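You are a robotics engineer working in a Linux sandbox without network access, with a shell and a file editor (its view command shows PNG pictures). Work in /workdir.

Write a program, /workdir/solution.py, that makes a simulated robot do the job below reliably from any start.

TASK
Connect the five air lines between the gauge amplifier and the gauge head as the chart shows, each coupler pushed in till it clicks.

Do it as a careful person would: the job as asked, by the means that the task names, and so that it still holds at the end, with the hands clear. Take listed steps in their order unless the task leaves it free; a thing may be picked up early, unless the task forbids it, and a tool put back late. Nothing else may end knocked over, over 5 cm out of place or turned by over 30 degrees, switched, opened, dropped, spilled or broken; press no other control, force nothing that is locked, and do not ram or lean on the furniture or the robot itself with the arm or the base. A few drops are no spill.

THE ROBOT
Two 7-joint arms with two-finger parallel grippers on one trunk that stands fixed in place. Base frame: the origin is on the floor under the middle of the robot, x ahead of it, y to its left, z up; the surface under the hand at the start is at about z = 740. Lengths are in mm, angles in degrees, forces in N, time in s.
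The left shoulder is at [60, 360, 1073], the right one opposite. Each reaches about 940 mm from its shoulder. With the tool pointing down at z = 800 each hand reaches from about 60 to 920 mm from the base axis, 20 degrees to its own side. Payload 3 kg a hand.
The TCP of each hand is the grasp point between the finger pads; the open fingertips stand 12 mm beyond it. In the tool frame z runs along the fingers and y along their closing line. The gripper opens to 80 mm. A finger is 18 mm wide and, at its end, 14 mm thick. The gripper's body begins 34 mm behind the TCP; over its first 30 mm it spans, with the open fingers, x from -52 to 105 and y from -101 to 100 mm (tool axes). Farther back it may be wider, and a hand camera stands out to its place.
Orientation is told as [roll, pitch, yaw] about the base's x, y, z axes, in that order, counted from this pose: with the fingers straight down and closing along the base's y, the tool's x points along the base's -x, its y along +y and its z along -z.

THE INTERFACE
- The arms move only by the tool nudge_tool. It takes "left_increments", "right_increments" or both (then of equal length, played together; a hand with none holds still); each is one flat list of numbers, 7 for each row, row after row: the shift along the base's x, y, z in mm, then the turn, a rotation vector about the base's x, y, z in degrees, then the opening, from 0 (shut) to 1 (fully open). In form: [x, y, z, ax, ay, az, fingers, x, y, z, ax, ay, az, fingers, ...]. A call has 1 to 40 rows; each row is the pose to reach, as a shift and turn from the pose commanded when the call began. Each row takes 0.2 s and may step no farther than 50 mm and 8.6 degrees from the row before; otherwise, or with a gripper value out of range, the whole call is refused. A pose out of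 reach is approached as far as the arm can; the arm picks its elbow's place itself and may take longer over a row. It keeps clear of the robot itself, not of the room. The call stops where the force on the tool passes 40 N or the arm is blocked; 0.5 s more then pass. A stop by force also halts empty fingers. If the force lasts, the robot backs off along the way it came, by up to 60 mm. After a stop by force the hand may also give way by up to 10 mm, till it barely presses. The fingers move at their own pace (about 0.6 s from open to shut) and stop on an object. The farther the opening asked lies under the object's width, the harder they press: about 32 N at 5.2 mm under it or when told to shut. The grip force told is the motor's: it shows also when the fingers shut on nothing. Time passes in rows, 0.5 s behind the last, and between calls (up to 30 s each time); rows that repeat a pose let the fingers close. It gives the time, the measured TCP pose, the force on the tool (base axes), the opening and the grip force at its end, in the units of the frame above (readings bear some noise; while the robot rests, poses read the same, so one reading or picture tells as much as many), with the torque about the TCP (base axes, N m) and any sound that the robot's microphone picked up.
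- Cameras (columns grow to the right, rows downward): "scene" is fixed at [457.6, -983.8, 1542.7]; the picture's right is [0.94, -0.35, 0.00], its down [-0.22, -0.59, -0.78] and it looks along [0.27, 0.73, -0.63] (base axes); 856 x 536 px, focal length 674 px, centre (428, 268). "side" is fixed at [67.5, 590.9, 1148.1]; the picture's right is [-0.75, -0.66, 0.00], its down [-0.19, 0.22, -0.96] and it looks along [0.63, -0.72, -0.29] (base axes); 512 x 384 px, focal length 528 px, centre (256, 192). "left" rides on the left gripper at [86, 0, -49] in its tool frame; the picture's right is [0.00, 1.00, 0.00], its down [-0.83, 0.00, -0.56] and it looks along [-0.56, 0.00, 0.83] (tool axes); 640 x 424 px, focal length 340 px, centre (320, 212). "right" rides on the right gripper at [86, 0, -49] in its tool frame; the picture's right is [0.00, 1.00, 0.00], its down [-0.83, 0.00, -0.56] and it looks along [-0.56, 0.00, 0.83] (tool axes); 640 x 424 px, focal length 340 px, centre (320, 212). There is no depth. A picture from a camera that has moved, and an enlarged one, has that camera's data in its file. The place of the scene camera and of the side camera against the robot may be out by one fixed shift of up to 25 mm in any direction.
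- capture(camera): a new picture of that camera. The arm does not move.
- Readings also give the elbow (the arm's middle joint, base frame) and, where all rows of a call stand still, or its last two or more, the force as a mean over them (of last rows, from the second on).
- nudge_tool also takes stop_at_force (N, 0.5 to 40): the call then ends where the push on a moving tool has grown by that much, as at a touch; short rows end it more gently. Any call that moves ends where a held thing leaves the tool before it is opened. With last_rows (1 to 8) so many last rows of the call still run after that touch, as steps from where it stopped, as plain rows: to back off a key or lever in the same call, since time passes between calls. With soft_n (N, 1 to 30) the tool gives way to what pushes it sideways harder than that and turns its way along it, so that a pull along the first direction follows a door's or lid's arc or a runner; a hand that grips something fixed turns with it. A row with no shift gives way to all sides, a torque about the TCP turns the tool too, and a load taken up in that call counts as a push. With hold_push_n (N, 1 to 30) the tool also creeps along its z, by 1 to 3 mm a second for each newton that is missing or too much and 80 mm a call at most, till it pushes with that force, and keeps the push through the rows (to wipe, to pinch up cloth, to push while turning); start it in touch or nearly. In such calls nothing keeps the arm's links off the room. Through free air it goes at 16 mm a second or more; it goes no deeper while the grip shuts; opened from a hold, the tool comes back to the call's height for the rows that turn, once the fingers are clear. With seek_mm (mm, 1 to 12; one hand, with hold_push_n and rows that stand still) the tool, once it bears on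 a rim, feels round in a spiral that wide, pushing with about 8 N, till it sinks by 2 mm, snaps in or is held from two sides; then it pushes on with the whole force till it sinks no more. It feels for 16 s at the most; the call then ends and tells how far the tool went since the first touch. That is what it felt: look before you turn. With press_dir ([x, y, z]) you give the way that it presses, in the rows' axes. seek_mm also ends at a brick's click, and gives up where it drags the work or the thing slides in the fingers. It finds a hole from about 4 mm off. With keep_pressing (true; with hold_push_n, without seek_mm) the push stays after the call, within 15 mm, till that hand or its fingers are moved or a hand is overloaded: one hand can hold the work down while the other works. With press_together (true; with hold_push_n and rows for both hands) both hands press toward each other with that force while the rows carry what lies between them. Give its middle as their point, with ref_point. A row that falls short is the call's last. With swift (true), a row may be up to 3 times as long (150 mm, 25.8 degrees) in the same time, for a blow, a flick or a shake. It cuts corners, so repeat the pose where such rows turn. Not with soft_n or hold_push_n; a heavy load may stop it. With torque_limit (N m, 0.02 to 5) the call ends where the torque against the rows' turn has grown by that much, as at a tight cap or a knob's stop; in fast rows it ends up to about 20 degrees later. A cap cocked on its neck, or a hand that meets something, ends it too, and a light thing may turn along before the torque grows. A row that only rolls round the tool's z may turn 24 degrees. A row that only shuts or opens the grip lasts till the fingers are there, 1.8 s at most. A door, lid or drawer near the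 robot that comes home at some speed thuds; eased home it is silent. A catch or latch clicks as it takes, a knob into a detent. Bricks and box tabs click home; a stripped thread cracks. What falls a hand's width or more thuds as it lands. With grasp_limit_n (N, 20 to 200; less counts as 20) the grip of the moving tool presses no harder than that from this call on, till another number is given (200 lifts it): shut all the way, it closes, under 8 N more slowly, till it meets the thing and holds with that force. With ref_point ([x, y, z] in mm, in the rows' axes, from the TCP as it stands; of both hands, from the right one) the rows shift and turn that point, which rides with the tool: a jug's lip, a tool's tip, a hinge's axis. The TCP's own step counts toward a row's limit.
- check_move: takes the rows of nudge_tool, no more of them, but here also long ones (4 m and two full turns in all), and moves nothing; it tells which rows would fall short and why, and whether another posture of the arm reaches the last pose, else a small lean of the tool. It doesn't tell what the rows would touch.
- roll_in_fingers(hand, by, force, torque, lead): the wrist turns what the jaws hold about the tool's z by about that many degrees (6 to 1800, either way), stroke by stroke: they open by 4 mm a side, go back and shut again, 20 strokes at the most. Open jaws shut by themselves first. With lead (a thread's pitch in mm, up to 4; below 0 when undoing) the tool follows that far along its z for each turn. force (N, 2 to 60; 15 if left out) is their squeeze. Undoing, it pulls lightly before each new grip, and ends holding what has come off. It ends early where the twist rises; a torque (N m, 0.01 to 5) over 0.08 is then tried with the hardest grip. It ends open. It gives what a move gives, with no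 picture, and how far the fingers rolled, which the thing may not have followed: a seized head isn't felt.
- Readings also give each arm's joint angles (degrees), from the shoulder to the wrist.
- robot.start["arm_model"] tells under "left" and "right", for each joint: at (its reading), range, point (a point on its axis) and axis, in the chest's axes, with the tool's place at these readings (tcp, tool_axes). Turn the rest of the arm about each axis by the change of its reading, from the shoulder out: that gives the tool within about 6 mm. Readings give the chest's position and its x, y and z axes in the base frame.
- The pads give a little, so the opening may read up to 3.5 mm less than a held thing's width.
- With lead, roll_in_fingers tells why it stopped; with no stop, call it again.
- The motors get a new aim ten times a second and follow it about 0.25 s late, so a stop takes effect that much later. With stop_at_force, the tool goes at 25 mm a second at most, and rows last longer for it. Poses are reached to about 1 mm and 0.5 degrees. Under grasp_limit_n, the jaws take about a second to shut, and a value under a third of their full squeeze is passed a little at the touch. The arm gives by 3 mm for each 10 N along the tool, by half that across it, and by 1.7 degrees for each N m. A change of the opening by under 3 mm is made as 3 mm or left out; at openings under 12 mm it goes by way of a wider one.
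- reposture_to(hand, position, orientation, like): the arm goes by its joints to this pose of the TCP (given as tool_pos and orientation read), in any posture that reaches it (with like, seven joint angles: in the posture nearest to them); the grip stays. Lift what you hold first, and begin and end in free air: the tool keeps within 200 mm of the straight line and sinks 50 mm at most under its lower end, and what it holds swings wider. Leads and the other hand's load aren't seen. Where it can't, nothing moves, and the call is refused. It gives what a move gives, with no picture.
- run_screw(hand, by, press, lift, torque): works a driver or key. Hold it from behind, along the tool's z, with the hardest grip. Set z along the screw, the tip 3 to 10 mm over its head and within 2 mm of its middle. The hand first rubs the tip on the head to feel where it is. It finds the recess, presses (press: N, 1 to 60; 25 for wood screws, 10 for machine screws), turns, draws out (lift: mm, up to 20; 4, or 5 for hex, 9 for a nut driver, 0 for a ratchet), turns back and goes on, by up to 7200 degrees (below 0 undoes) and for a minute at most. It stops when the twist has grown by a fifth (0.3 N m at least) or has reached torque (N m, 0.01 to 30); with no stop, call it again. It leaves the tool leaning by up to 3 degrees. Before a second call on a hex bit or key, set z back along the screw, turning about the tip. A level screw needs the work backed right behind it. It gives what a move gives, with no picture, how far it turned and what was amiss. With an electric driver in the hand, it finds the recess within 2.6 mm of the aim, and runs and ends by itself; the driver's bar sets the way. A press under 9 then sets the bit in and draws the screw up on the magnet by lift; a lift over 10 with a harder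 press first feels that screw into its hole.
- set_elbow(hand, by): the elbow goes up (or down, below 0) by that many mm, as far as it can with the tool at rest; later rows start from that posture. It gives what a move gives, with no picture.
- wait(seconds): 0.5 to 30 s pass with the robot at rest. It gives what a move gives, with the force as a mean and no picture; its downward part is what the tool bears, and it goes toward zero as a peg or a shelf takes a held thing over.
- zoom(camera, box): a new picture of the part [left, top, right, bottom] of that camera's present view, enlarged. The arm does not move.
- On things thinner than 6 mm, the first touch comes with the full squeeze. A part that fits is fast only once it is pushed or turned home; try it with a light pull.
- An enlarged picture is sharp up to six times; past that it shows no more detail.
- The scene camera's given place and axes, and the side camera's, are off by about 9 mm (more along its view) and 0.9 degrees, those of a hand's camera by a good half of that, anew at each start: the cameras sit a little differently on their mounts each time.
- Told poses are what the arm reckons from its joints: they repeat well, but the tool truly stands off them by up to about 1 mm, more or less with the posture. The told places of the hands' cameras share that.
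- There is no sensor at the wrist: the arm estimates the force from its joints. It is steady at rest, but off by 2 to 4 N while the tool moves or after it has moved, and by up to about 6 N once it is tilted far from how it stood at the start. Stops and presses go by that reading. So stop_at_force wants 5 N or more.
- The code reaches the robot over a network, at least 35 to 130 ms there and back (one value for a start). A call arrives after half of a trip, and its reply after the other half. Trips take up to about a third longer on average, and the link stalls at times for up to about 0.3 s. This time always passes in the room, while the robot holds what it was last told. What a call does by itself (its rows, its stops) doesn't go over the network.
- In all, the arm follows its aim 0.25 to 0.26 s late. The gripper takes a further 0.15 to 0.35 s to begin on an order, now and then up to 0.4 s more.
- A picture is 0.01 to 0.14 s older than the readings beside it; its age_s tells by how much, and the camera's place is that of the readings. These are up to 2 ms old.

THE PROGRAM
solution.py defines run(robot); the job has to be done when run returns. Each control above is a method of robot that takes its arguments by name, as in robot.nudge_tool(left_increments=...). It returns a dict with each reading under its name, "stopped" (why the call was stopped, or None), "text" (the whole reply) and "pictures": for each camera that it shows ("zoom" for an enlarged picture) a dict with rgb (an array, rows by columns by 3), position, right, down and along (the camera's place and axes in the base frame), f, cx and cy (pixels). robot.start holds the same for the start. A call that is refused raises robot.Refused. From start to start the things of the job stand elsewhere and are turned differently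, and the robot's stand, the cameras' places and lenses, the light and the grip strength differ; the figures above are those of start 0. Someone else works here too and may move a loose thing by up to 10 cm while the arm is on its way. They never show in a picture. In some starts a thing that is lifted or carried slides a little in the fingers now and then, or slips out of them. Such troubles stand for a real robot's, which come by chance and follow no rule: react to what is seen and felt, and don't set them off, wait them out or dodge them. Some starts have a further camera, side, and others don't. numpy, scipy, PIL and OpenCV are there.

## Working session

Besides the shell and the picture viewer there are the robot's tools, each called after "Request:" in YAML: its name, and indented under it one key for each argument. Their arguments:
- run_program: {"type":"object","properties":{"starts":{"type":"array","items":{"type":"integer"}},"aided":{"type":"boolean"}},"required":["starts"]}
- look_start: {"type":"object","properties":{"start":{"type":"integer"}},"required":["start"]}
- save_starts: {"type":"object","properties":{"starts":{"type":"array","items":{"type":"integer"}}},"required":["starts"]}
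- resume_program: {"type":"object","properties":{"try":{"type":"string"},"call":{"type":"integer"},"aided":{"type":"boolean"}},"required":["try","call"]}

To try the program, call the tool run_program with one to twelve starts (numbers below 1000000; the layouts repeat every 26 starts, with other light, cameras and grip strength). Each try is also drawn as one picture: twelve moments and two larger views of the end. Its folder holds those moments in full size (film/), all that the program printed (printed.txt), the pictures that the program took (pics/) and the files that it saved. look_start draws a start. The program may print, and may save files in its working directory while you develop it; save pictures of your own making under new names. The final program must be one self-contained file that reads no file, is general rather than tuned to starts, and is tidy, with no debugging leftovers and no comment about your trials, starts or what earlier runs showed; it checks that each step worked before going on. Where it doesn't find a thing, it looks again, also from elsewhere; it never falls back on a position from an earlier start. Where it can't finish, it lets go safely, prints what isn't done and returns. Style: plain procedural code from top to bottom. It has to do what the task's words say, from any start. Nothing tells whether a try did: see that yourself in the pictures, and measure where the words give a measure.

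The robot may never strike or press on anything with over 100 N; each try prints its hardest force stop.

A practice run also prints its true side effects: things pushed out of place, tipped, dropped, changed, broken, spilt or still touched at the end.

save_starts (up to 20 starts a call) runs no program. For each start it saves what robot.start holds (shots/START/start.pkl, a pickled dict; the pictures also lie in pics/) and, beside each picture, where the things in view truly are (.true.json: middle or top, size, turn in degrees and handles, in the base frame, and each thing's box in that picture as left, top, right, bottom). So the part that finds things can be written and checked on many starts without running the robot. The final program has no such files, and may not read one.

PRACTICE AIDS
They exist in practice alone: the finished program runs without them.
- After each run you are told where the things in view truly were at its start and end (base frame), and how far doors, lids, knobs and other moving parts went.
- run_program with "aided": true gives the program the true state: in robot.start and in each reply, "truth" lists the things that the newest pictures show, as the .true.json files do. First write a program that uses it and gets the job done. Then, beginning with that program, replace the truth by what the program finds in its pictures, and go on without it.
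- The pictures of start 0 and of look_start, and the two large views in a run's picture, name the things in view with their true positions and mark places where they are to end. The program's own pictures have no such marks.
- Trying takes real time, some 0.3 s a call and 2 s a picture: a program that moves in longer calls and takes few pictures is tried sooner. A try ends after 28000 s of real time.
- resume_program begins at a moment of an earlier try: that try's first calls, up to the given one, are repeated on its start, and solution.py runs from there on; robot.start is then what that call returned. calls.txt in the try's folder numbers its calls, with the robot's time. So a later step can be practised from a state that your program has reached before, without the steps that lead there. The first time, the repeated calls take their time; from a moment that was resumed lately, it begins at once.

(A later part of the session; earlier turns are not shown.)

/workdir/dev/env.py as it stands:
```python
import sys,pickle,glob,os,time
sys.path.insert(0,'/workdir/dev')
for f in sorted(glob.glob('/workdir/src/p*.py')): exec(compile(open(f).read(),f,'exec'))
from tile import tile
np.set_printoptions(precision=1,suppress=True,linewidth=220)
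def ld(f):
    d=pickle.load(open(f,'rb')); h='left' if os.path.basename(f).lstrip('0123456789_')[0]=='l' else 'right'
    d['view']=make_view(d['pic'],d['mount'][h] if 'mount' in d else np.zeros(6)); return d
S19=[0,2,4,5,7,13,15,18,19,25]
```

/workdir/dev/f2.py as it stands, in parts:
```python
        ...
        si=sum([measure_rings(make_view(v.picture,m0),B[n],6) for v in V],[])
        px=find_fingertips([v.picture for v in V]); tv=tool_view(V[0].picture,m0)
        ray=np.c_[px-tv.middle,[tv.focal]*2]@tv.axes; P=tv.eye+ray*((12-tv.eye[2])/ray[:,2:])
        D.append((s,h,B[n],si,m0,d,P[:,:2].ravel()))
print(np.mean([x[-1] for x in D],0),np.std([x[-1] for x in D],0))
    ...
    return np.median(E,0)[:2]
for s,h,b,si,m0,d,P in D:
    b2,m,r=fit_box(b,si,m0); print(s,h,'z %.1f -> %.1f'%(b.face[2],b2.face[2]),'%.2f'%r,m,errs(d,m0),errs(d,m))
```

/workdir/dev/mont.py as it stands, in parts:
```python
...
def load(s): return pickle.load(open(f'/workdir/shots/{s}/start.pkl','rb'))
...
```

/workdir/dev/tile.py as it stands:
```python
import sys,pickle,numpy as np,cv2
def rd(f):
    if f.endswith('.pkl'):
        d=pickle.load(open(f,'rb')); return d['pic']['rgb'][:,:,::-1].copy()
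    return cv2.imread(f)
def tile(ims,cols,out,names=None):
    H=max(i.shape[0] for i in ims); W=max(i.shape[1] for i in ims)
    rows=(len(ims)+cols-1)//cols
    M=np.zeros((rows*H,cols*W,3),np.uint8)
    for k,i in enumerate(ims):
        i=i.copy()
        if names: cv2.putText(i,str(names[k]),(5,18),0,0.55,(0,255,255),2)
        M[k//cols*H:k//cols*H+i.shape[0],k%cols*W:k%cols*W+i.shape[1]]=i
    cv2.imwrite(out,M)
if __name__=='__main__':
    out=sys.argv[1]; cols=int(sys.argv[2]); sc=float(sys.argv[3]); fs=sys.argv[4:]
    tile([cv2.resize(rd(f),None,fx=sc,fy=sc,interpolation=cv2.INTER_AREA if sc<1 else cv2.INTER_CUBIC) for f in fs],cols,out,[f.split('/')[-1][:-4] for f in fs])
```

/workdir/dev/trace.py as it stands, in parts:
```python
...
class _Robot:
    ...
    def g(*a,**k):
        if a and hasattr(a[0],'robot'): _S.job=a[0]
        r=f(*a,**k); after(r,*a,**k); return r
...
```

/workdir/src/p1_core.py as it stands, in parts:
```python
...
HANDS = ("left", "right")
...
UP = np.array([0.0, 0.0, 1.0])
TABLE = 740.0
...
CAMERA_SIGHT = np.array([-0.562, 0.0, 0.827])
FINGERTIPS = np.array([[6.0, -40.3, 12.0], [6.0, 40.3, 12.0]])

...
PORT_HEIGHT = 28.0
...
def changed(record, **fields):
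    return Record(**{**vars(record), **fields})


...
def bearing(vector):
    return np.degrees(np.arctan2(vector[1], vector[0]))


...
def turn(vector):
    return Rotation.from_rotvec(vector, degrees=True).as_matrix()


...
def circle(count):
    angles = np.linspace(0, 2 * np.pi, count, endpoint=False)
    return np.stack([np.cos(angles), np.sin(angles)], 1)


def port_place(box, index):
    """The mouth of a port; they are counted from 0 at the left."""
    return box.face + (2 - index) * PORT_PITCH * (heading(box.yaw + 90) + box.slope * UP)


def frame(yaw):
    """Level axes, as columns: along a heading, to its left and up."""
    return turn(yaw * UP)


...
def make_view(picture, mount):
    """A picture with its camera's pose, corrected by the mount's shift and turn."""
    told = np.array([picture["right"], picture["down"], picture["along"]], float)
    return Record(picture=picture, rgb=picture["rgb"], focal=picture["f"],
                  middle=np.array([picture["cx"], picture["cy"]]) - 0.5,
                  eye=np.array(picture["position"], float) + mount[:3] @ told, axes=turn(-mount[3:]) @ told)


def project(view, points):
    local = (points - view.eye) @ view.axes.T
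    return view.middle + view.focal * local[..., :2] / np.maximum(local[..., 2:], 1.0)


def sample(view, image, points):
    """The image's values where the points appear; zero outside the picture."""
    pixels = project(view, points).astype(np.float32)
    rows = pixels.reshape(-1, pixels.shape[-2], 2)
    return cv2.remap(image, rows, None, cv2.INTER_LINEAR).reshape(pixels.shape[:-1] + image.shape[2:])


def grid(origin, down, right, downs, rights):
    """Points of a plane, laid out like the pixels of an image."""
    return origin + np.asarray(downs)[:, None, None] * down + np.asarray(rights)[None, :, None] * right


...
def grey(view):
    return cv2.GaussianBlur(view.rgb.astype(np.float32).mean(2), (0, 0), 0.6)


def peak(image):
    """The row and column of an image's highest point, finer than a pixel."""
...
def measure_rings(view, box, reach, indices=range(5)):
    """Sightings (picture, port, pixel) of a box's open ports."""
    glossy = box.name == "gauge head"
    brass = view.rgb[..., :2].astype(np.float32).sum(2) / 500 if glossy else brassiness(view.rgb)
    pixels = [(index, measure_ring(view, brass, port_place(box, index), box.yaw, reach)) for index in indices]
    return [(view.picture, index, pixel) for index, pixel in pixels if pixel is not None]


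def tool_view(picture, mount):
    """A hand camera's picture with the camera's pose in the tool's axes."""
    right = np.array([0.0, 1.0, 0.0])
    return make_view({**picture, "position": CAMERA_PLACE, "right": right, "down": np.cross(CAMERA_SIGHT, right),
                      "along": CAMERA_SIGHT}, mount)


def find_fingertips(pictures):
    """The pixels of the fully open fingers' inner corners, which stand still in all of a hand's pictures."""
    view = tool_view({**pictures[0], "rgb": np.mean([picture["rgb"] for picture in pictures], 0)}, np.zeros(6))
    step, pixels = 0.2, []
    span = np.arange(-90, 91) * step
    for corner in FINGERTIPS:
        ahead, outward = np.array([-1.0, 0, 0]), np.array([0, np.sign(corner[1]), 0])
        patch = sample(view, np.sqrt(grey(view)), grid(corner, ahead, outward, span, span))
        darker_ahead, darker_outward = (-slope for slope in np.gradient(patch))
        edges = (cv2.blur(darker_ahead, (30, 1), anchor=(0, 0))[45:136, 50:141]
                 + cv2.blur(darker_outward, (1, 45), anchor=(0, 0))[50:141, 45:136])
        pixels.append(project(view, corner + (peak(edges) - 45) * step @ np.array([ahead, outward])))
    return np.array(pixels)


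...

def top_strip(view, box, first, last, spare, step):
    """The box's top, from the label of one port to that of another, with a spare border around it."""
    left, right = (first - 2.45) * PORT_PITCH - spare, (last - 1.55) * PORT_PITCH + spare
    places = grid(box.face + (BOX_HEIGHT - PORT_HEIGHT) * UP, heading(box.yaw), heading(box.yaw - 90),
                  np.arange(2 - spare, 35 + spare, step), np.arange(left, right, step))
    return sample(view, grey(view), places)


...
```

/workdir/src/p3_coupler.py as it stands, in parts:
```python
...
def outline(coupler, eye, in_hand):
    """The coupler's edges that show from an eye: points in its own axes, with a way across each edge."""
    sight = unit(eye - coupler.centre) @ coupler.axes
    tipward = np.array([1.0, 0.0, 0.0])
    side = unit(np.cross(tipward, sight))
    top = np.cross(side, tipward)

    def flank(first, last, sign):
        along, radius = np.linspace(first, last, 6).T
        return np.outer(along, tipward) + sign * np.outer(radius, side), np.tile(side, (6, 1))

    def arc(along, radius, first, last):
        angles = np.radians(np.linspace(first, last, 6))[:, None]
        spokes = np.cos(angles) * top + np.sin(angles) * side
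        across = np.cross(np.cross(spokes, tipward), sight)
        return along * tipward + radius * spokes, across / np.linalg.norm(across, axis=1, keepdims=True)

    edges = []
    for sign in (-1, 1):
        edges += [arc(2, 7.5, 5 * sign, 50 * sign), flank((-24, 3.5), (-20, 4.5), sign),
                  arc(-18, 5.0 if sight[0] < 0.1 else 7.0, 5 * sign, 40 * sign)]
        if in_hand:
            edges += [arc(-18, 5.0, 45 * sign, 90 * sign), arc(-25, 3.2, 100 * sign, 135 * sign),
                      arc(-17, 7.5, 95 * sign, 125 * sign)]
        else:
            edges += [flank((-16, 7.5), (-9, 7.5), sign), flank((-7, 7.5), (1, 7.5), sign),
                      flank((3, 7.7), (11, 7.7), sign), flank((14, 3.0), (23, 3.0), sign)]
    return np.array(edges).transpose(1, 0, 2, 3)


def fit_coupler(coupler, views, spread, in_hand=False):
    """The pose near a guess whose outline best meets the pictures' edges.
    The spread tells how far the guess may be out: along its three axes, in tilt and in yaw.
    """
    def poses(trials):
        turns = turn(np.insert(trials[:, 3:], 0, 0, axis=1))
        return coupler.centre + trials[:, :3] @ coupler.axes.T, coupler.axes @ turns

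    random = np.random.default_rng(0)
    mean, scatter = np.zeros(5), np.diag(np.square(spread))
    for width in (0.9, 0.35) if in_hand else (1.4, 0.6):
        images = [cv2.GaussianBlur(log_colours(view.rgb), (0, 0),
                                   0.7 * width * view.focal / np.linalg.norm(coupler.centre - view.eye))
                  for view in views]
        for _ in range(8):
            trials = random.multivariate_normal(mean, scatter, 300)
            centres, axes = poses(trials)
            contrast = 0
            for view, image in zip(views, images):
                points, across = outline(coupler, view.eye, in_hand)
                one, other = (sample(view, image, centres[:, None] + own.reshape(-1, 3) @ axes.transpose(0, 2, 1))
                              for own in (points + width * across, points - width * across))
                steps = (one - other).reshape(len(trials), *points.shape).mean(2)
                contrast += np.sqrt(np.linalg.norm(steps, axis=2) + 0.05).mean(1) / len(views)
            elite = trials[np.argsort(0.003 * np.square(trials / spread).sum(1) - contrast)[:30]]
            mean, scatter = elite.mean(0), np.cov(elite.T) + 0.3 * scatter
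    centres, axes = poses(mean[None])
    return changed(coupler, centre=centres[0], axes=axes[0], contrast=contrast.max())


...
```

View /workdir/dev/v/c1.png

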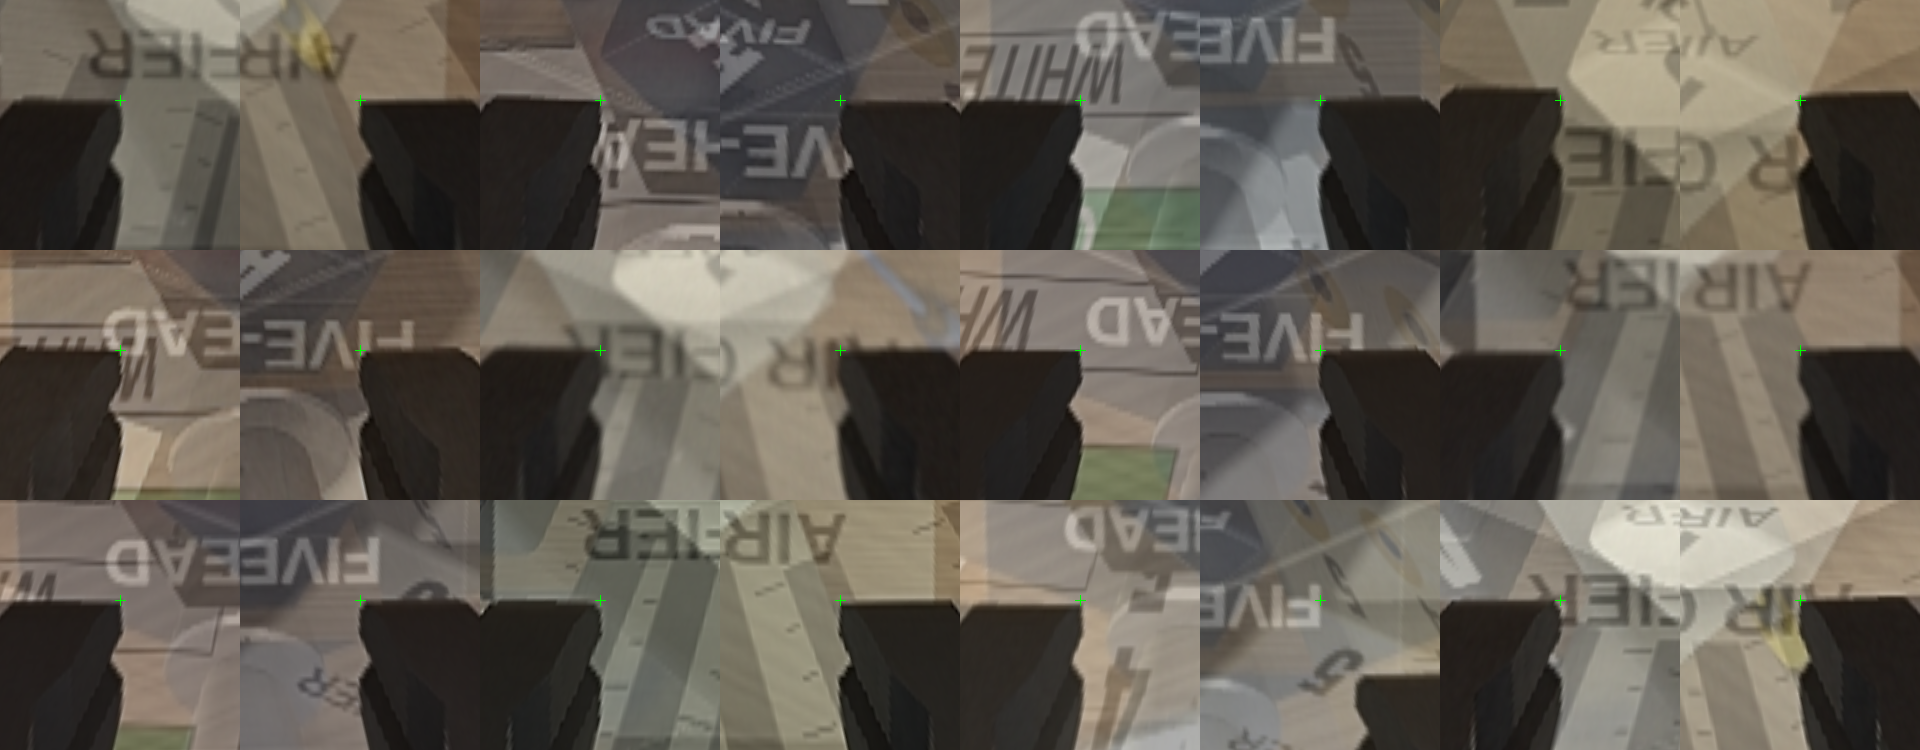

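```bash
cd /workdir && cat > dev/f3.py <<'E'
exec(open('/workdir/dev/env.py').read())
np.set_printoptions(precision=2)
pics=[ld(f'runs/019_start4/lV{k}.pkl')['pic'] for k in range(4)]
for p in pics: print(find_fingertips([p]).ravel(), p['rgb'][300:345:2,170,1])
print(find_fingertips(pics).ravel())
E
python3 dev/f3.py
```

```text
[180.54 303.45 457.47 303.45] [85 25 29 25 25 26 31 30 27 30 29 30 28 27 29 29 25 31 27 25 27 24 23]
[185.41 315.87 457.58 303.45] [143  26  32  30  31  34  41  39  39  37  40  35  36  37  34  33  33  35  35  28  37  39  26]
[199.71 309.52 453.03 303.45] [151  27  27  30  34  34  44  41  40  38  35  31  32  36  34  31  28  27  27  16  23  20  20]
[201.11 305.45 457.23 303.45] [41 42 41 37 37 41 42 34 31 34 35 32 30 30 29 27 29 27 28 28 28 22 27]
[180.39 303.45 457.69 303.45]
```

```bash
cd /workdir && python3 - <<'E'
s=open('/workdir/src/p1_core.py').read()
i=s.index('def find_fingertips'); j=s.index('def top_strip')
s=s[:i]+'''def find_fingertips(picture):
    """The pixels of the fully open fingers' inner corners, in a picture with the table behind them."""
    view = tool_view(picture, np.zeros(6))
    step, spare, pixels = 0.2, 70, []
    span = np.arange(-spare, spare + 60) * step
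    for corner in FINGERTIPS:
        ways = np.array([[-1.0, 0, 0], [0, np.sign(corner[1]), 0]])
        darker_ahead, darker_outward = np.gradient(-sample(view, np.sqrt(grey(view)), grid(corner, *ways, span, span)))
        end = cv2.blur(darker_ahead, (35, 1), anchor=(0, 0))[:2 * spare, 5:2 * spare + 5]
        pad = cv2.blur(darker_outward, (1, 45), anchor=(0, 0))[5:2 * spare + 5, :2 * spare]
        pixels.append(project(view, corner + (peak(end.clip(0) * pad.clip(0)) - spare) * step @ ways))
    return np.array(pixels)


def fit_box(box, sightings, mount, fingertips):
    """The box's pose and the camera's mount that explain the fingertips and rings seen from several sides."""
    def pose(x):
        return changed(box, face=x[:3], yaw=x[3], slope=x[4])

    def misses(x):
        out = [[(x[2] - TABLE - PORT_HEIGHT) / 6, (x[3] - box.yaw) / 6, x[4] / 0.03], x[5:] / [4, 4, 8, 0.6, 0.6, 0.6],
               (project(tool_view(sightings[0][0], x[5:]), FINGERTIPS) - fingertips).ravel() / 0.4]
        for picture, index, pixel in sightings:
            view, place = make_view(picture, x[5:]), port_place(pose(x), index)
            out.append((project(view, place) - pixel) * np.linalg.norm(place - view.eye) / view.focal / 0.3)
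        return np.concatenate(out)

    fit = least_squares(misses, np.r_[box.face, box.yaw, box.slope, mount], loss="soft_l1", x_scale="jac")
    return pose(fit.x), fit.x[5:], 0.3 * np.sqrt(np.mean(np.square(fit.fun[9:])))


'''+s[j:]
s=s.replace("[[6.0, -40.3, 12.0], [6.0, 40.3, 12.0]]","[[6.1, -39.9, 12.0], [6.1, 39.9, 12.0]]")
open('/workdir/src/p1_core.py','w').write(s)
s=open('/workdir/dev/f2.py').read()
s=s.replace("px=find_fingertips([v.picture for v in V])","px=find_fingertips({**V[0].picture,'rgb':np.mean([v.rgb for v in V],0)})").replace("P[:,:2].ravel()))","px,P[:,:2].ravel()))").replace("m0,d,P in D","m0,d,px,P in D").replace("fit_box(b,si,m0)","fit_box(b,si,m0,px)").replace("'%.2f'%r,m,","'%.2f'%r,P,")
open('/workdir/dev/f2.py','w').write(s)
E
python3 dev/f2.py; ls runs/021_start23/pics | head -40 | tr '\n' ' '
```

```text
[  5.99 -39.82   6.45  39.8 ] [0.78 0.53 0.86 0.39]
0 l z 772.0 -> 772.0 0.13 [  6.04 -39.8    5.79  40.13] [ 0.24 -0.22] [0.69 0.04]
0 r z 768.3 -> 768.0 0.21 [  6.09 -40.19   5.84  39.95] [2.56 3.4 ] [1.53 2.5 ]
2 r z 768.8 -> 768.5 0.09 [  5.3  -40.35   5.46  39.96] [0.4  1.19] [0.43 0.53]
4 l z 767.6 -> 767.4 0.09 [  5.98 -39.94   6.11  40.18] [ 0.25 -1.88] [-0.49 -1.5 ]
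4 r z 772.0 -> 771.9 0.08 [  5.32 -40.27   6.14  39.79] [-0.55 -0.91] [-0.07 -0.98]
5 l z 771.5 -> 771.7 0.09 [  6.46 -40.37   5.87  39.27] [ 0.49 -0.08] [ 1.13 -1.77]
5 r z 768.6 -> 769.2 0.13 [  5.97 -39.65   7.29  39.42] [1.2  1.04] [1.4  1.61]
7 l z 767.8 -> 767.5 0.16 [  4.7  -40.64   6.13  39.84] [ 0.42 -2.35] [-0.45 -2.3 ]
7 r z 772.7 -> 773.2 0.20 [  6.08 -39.79   7.08  39.52] [-0.22 -0.72] [ 0.09 -0.53]
13 l z 768.1 -> 767.5 0.08 [  4.98 -40.37   4.53  40.27] [-1.42  0.1 ] [-1.29 -0.06]
13 r z 771.5 -> 772.3 0.08 [  6.54 -39.25   6.93  39.53] [-1.03  0.09] [0.38 1.44]
15 l z 771.6 -> 772.1 0.13 [  6.21 -39.15   7.05  39.97] [-0.94  0.15] [0.01 1.6 ]
15 r z 768.3 -> 768.5 0.11 [  5.63 -39.85   6.6   39.68] [ 0.3 -2. ] [ 1.34 -2.01]
18 l z 767.3 -> 767.4 0.07 [  5.82 -39.25   6.76  40.47] [ 0.36 -0.41] [0.03 1.55]
18 r z 767.3 -> 768.8 0.09 [  8.15 -38.63   8.61  38.91] [ 0.72 -0.37] [1.73 0.07]
19 l z 767.8 -> 768.1 0.06 [  6.75 -40.14   6.12  39.29] [0.18 1.21] [ 0.69 -0.25]
19 r z 771.0 -> 771.2 0.11 [  6.11 -39.5    6.85  39.99] [-1.47  0.54] [-2.13  1.87]
25 l z 772.6 -> 772.0 0.11 [  4.85 -40.33   5.92  40.26] [ 0.56 -2.29] [-0.98 -1.76]
25 r z 767.2 -> 767.9 0.10 [  6.77 -39.13   7.46  39.69] [-0.51 -1.29] [ 0.46 -0.34]
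000_left.json 000_left.png 000_right.json 000_right.png 000_scene.json 000_scene.png 000_side.json 000_side.png 002_left.json 002_left.png 003_right.json 003_right.png 006_right.json 006_right.png 008_right.json 008_right.png 011_right.json 011_right.png 013_right.json 013_right.png 017_left.json 017_left.png 019_left.json 019_left.png 022_left.json 022_left.png 024_left.json 024_left.png 028_right.json 028_right.png 032_left.json 032_left.png 033_right.json 033_right.png 035_right.json 035_right.png 038_right.json 038_right.png 044_right.json 044_right.png 
```

```bash
cd /workdir && cat > dev/h1.py <<'E'
exec(open('/workdir/dev/env.py').read())
import json
def rp(f):
    j=json.load(open(f+'.json')); print(list(j)) if 0 else 0
    j['rgb']=cv2.imread(f+'.png')[...,::-1].copy(); return j
print(json.load(open('runs/021_start23/pics/006_right.json')))
E
python3 dev/h1.py
```

```text
{'position': [589.6, -182.5, 885.2], 'right': [-0.032, 0.9995, -0.0035], 'down': [0.5569, 0.0208, 0.8304], 'along': [0.83, 0.0245, -0.5573], 'f': 340.0, 'cx': 320.0, 'cy': 212.0, 'age_s': 0.027}
```

```bash
cd /workdir && cat > dev/h1.py <<'E'
exec(open('/workdir/dev/env.py').read())
import json
np.set_printoptions(precision=2)
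def rp(f):
    j=json.load(open(f+'.json')); j['rgb']=cv2.imread(f+'.png')[...,::-1].copy(); return j
R='runs/021_start23/'; J=pickle.load(open(R+'001_survey.pkl','rb'))['job']; M={}
for h,n,ks in (('right','gauge head',(6,8,11,13)),('left','amplifier',(17,19,22,24))):
    P=[rp(R+'pics/%03d_%s'%(k,h)) for k in ks]; b=J['boxes'][n]
    si=sum([measure_rings(make_view(p,J['mount'][h]),b,6) for p in P],[])
    b2,M[h],r=fit_box(b,si,J['mount'][h],find_fingertips({**P[0],'rgb':np.mean([p['rgb'] for p in P],0)})); print(b.face,b2.face,J['mount'][h],M[h],r)
pickle.dump(M,open('dev/m21.pkl','wb'))
ims=[]
for f in sorted(glob.glob(R+'*hand.pkl')):
    d=pickle.load(open(f,'rb')); g=d['guess']; h=min(HANDS,key=lambda h:np.linalg.norm(g.centre-d['read'][h+'_tool_pos']))
    v=make_view(d['views'][0].picture,M[h]); t=min([t for t in d['truth'] if t['name']==g.colour+' coupler'],key=lambda t:np.linalg.norm(g.centre-t['centre']))
    c=Record(centre=np.array(t['centre']),axes=frame(bearing(g.axes[:,0]))@turn([0,-(t['tilt']-90),0]))
    pts,_=outline(c,v.eye,True); im=v.rgb[...,::-1].copy()
    for p in project(v,c.centre+pts.reshape(-1,3)@c.axes.T): cv2.circle(im,tuple(p.round().astype(int)),2,(255,0,255),-1)
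    ims.append(im[:,110:530]); print(f[-12:],h,t['centre'],t['tilt'],v.focal,v.rgb.shape)
tile(ims,4,'dev/v/c1.png')
E
python3 dev/h1.py
```

```text
[ 755.4  -175.65  766.65] [ 755.34 -175.65  768.48] [-0.76 -7.96  3.73 -0.02 -0.03  0.02] [-1.21 -7.05  2.56 -0.13  0.11  0.15] 0.1031714066766144
[808.13  80.07 767.76] [808.26  79.87 767.6 ] [-1.69 -3.3  -7.94 -0.03 -0.05  0.32] [-3.31 -3.48 -7.69 -0.05  0.31  0.27] 0.09126540085476954
005_hand.pkl right [719.0, -154.0, 873.0] 92 1386.1 (424, 640, 3)
019_hand.pkl right [786.0, 8.0, 874.0] 91 1399.5 (424, 640, 3)
025_hand.pkl left [769.0, 88.0, 873.0] 91 1486.1 (424, 640, 3)
034_hand.pkl right [721.0, -286.0, 873.0] 90 1399.5 (424, 640, 3)
048_hand.pkl left [770.0, 88.0, 873.0] 93 1486.1 (424, 640, 3)
065_hand.pkl right [717.0, -111.0, 872.0] 93 1399.5 (424, 640, 3)
```

View /workdir/dev/v/c1.png

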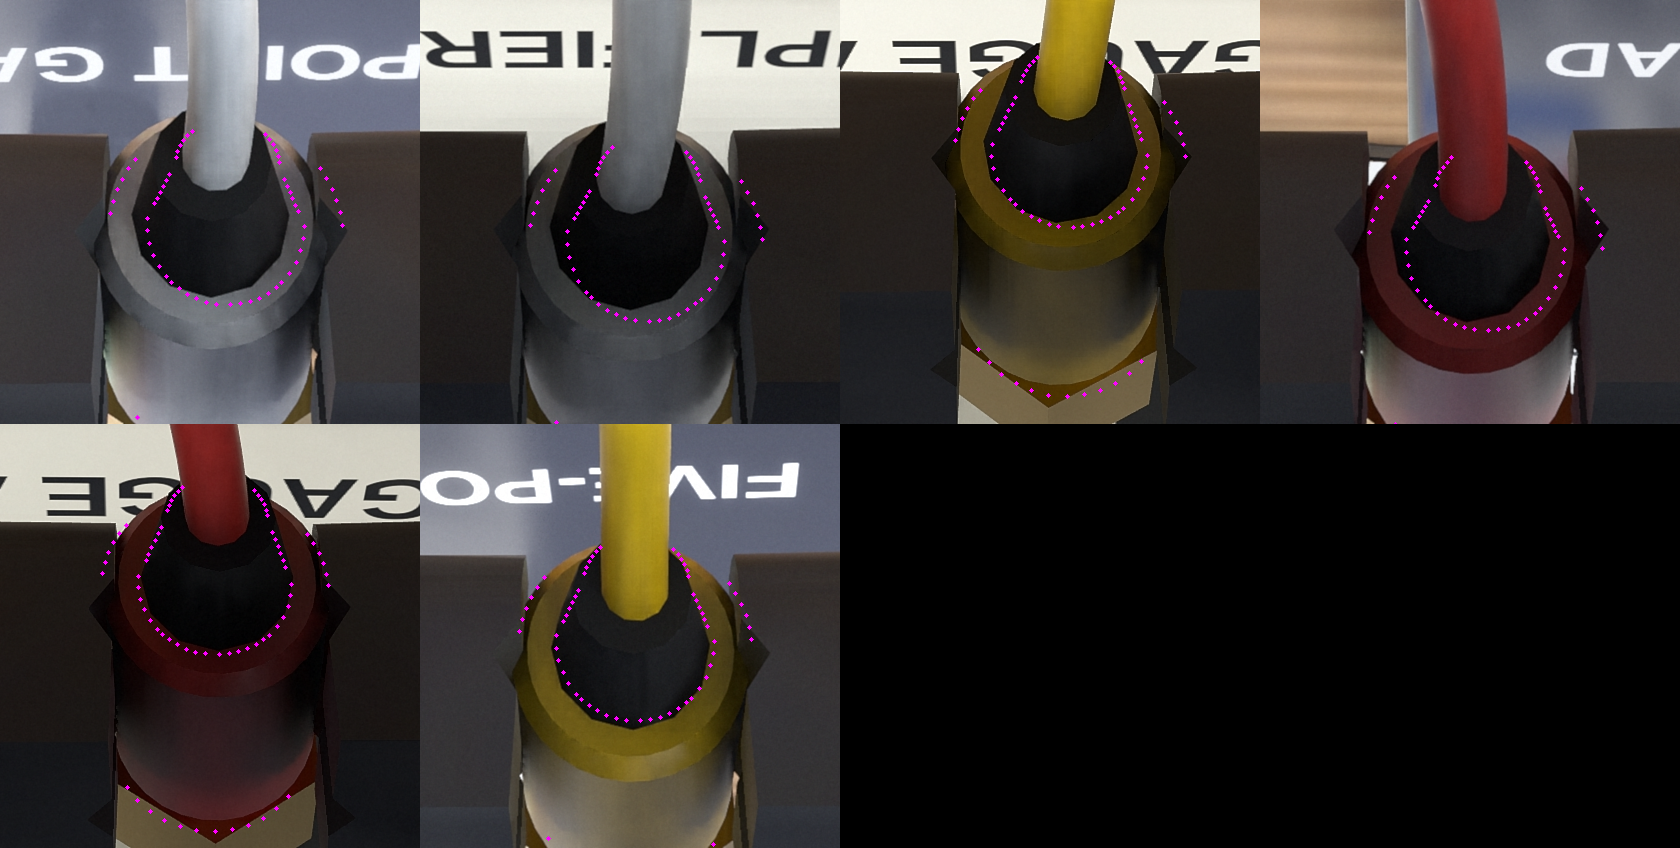

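```bash
cd /workdir && python3 - <<'E'
s=open('/workdir/src/p1_core.py').read()
s=s.replace('''def sample(view, image, points):
    """The image's values where the points appear; zero outside the picture."""''','''def sample(view, image, points, border=cv2.BORDER_CONSTANT):
    """The image's values where the points appear; unless told otherwise, zero outside the picture."""''')
s=s.replace("cv2.remap(image, rows, None, cv2.INTER_LINEAR).reshape(pixels.shape[:-1] + image.shape[2:])","cv2.remap(image, rows, None, cv2.INTER_LINEAR, None, border).reshape(pixels.shape[:-1] + image.shape[2:])")
open('/workdir/src/p1_core.py','w').write(s)
s=open('/workdir/src/p3_coupler.py').read()
i=s.index('    edges = []\n'); j=s.index('    return np.array(edges)')
s=s[:i]+'''    edges = []
    for sign in (-1, 1):
        edges += [arc(2, 7.5, 5 * sign, 45 * sign), flank((-24, 3.45), (-20, 4.45), sign),
                  arc(-18, 4.9 if sight[0] < 0.1 else 7.0, 5 * sign, 40 * sign)]
        if in_hand:
            edges += [arc(-18, 4.9, 45 * sign, 70 * sign), arc(-18, 4.9, 75 * sign, 100 * sign),
                      arc(-25, 1.95, 5 * sign, 55 * sign), arc(-18, 6.5, 10 * sign, 90 * sign)]
        else:
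            edges += [flank((-16, 7.5), (-9, 7.5), sign), flank((-7, 7.5), (1, 7.5), sign),
                      flank((3, 7.7), (11, 7.7), sign), flank((14, 3.0), (23, 3.0), sign)]
'''+s[j:]
s=s.replace('''                one, other = (sample(view, image, centres[:, None] + own.reshape(-1, 3) @ axes.transpose(0, 2, 1))
''','''                one, other = (sample(view, image, centres[:, None] + own.reshape(-1, 3) @ axes.transpose(0, 2, 1),
                                     cv2.BORDER_REPLICATE)
''').replace("for width in (0.9, 0.35) if in_hand","for width in (0.8, 0.4, 0.2) if in_hand")
open('/workdir/src/p3_coupler.py','w').write(s)
E
cat > dev/h2.py <<'E'
exec(open('/workdir/dev/env.py').read())
np.set_printoptions(precision=1)
ims=[]
for R in sys.argv[1:]:
  for f in sorted(glob.glob(R+'/*hand.pkl')):
    d=pickle.load(open(f,'rb')); g=d['guess']; h=min(HANDS,key=lambda h:np.linalg.norm(g.centre-d['read'][h+'_tool_pos']))
    v=d['views'][0]
    if '021' in R: v=make_view(v.picture,pickle.load(open('dev/m21.pkl','rb'))[h])
    t=min([t for t in d['truth'] if t['name']==g.colour+' coupler'],key=lambda t:np.linalg.norm(g.centre-t['centre'])) if d['truth'] else None
    out=[]
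    for dz,dt in ((0,0),(2.5,0),(-2.5,4),(0,-6)):
        c=fit_coupler(changed(g,centre=g.centre+dz*UP,axes=g.axes@turn([0,dt,0])),[v],[1.5,.7,2.5,5,.5],True)
        out.append('%s %+.1f c%.2f'%((c.centre-(t['centre'] if t else g.centre))@c.axes,np.degrees(np.arcsin(c.axes[2,0]))-(t['tilt']-90 if t else 0),c.contrast))
        if dz==dt==0: c0=c
    c=c0; pts,_=outline(c,v.eye,True); im=v.rgb[...,::-1].copy()
    for p in project(v,c.centre+pts.reshape(-1,3)@c.axes.T): cv2.circle(im,tuple(p.round().astype(int)),2,(255,0,255),-1)
    ims.append(im[:,150:490]); print(f[-12:-9],h[0],g.colour[0],*out,sep=' | ')
tile(ims[:15],5,'dev/v/c1.png')
E
python3 dev/h2.py runs/021_start23
```

```text
005 | r | w | [-2.3 -1.   0.3] -0.4 c0.86 | [-2.4 -0.9  0.4] -0.3 c0.86 | [-2.4 -1.   0.2] -0.6 c0.86 | [-2.1 -0.9  0.8] +1.0 c0.85
019 | r | w | [-2.9 -1.2 -0.4] -2.2 c0.86 | [-2.9 -1.2 -0.4] -2.1 c0.86 | [-3.  -1.  -1.5] -4.9 c0.87 | [-2.6 -1.2 -0.4] -2.0 c0.86
025 | l | y | [-0.8 -0.6  0.2] +0.3 c1.00 | [-0.8 -0.6  0.2] +0.4 c0.99 | [-0.6 -0.6  0.2] +0.4 c1.00 | [-0.8 -0.6  0.2] +0.4 c1.00
034 | r | r | [-2.2 -1.1  0.1] -0.4 c0.83 | [-2.8 -1.1  0.5] +0.0 c0.82 | [-2.2 -1.1 -0.2] -1.0 c0.84 | [-2.2 -1.1  0.2] -0.1 c0.83
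048 | l | r | [-0.4  0.2  0.1] +0.4 c0.90 | [-0.6  0.2  0.2] +0.4 c0.90 | [-0.5  0.2  0.1] +0.3 c0.90 | [-0.4  0.2  0.1] +0.5 c0.90
065 | r | y | [-2.3 -0.3  1.6] +0.6 c0.88 | [-2.3 -0.3  1.7] +0.7 c0.88 | [-2.3 -0.3  1.4] +0.0 c0.88 | [-2.1 -0.4  1.8] +1.1 c0.88
```

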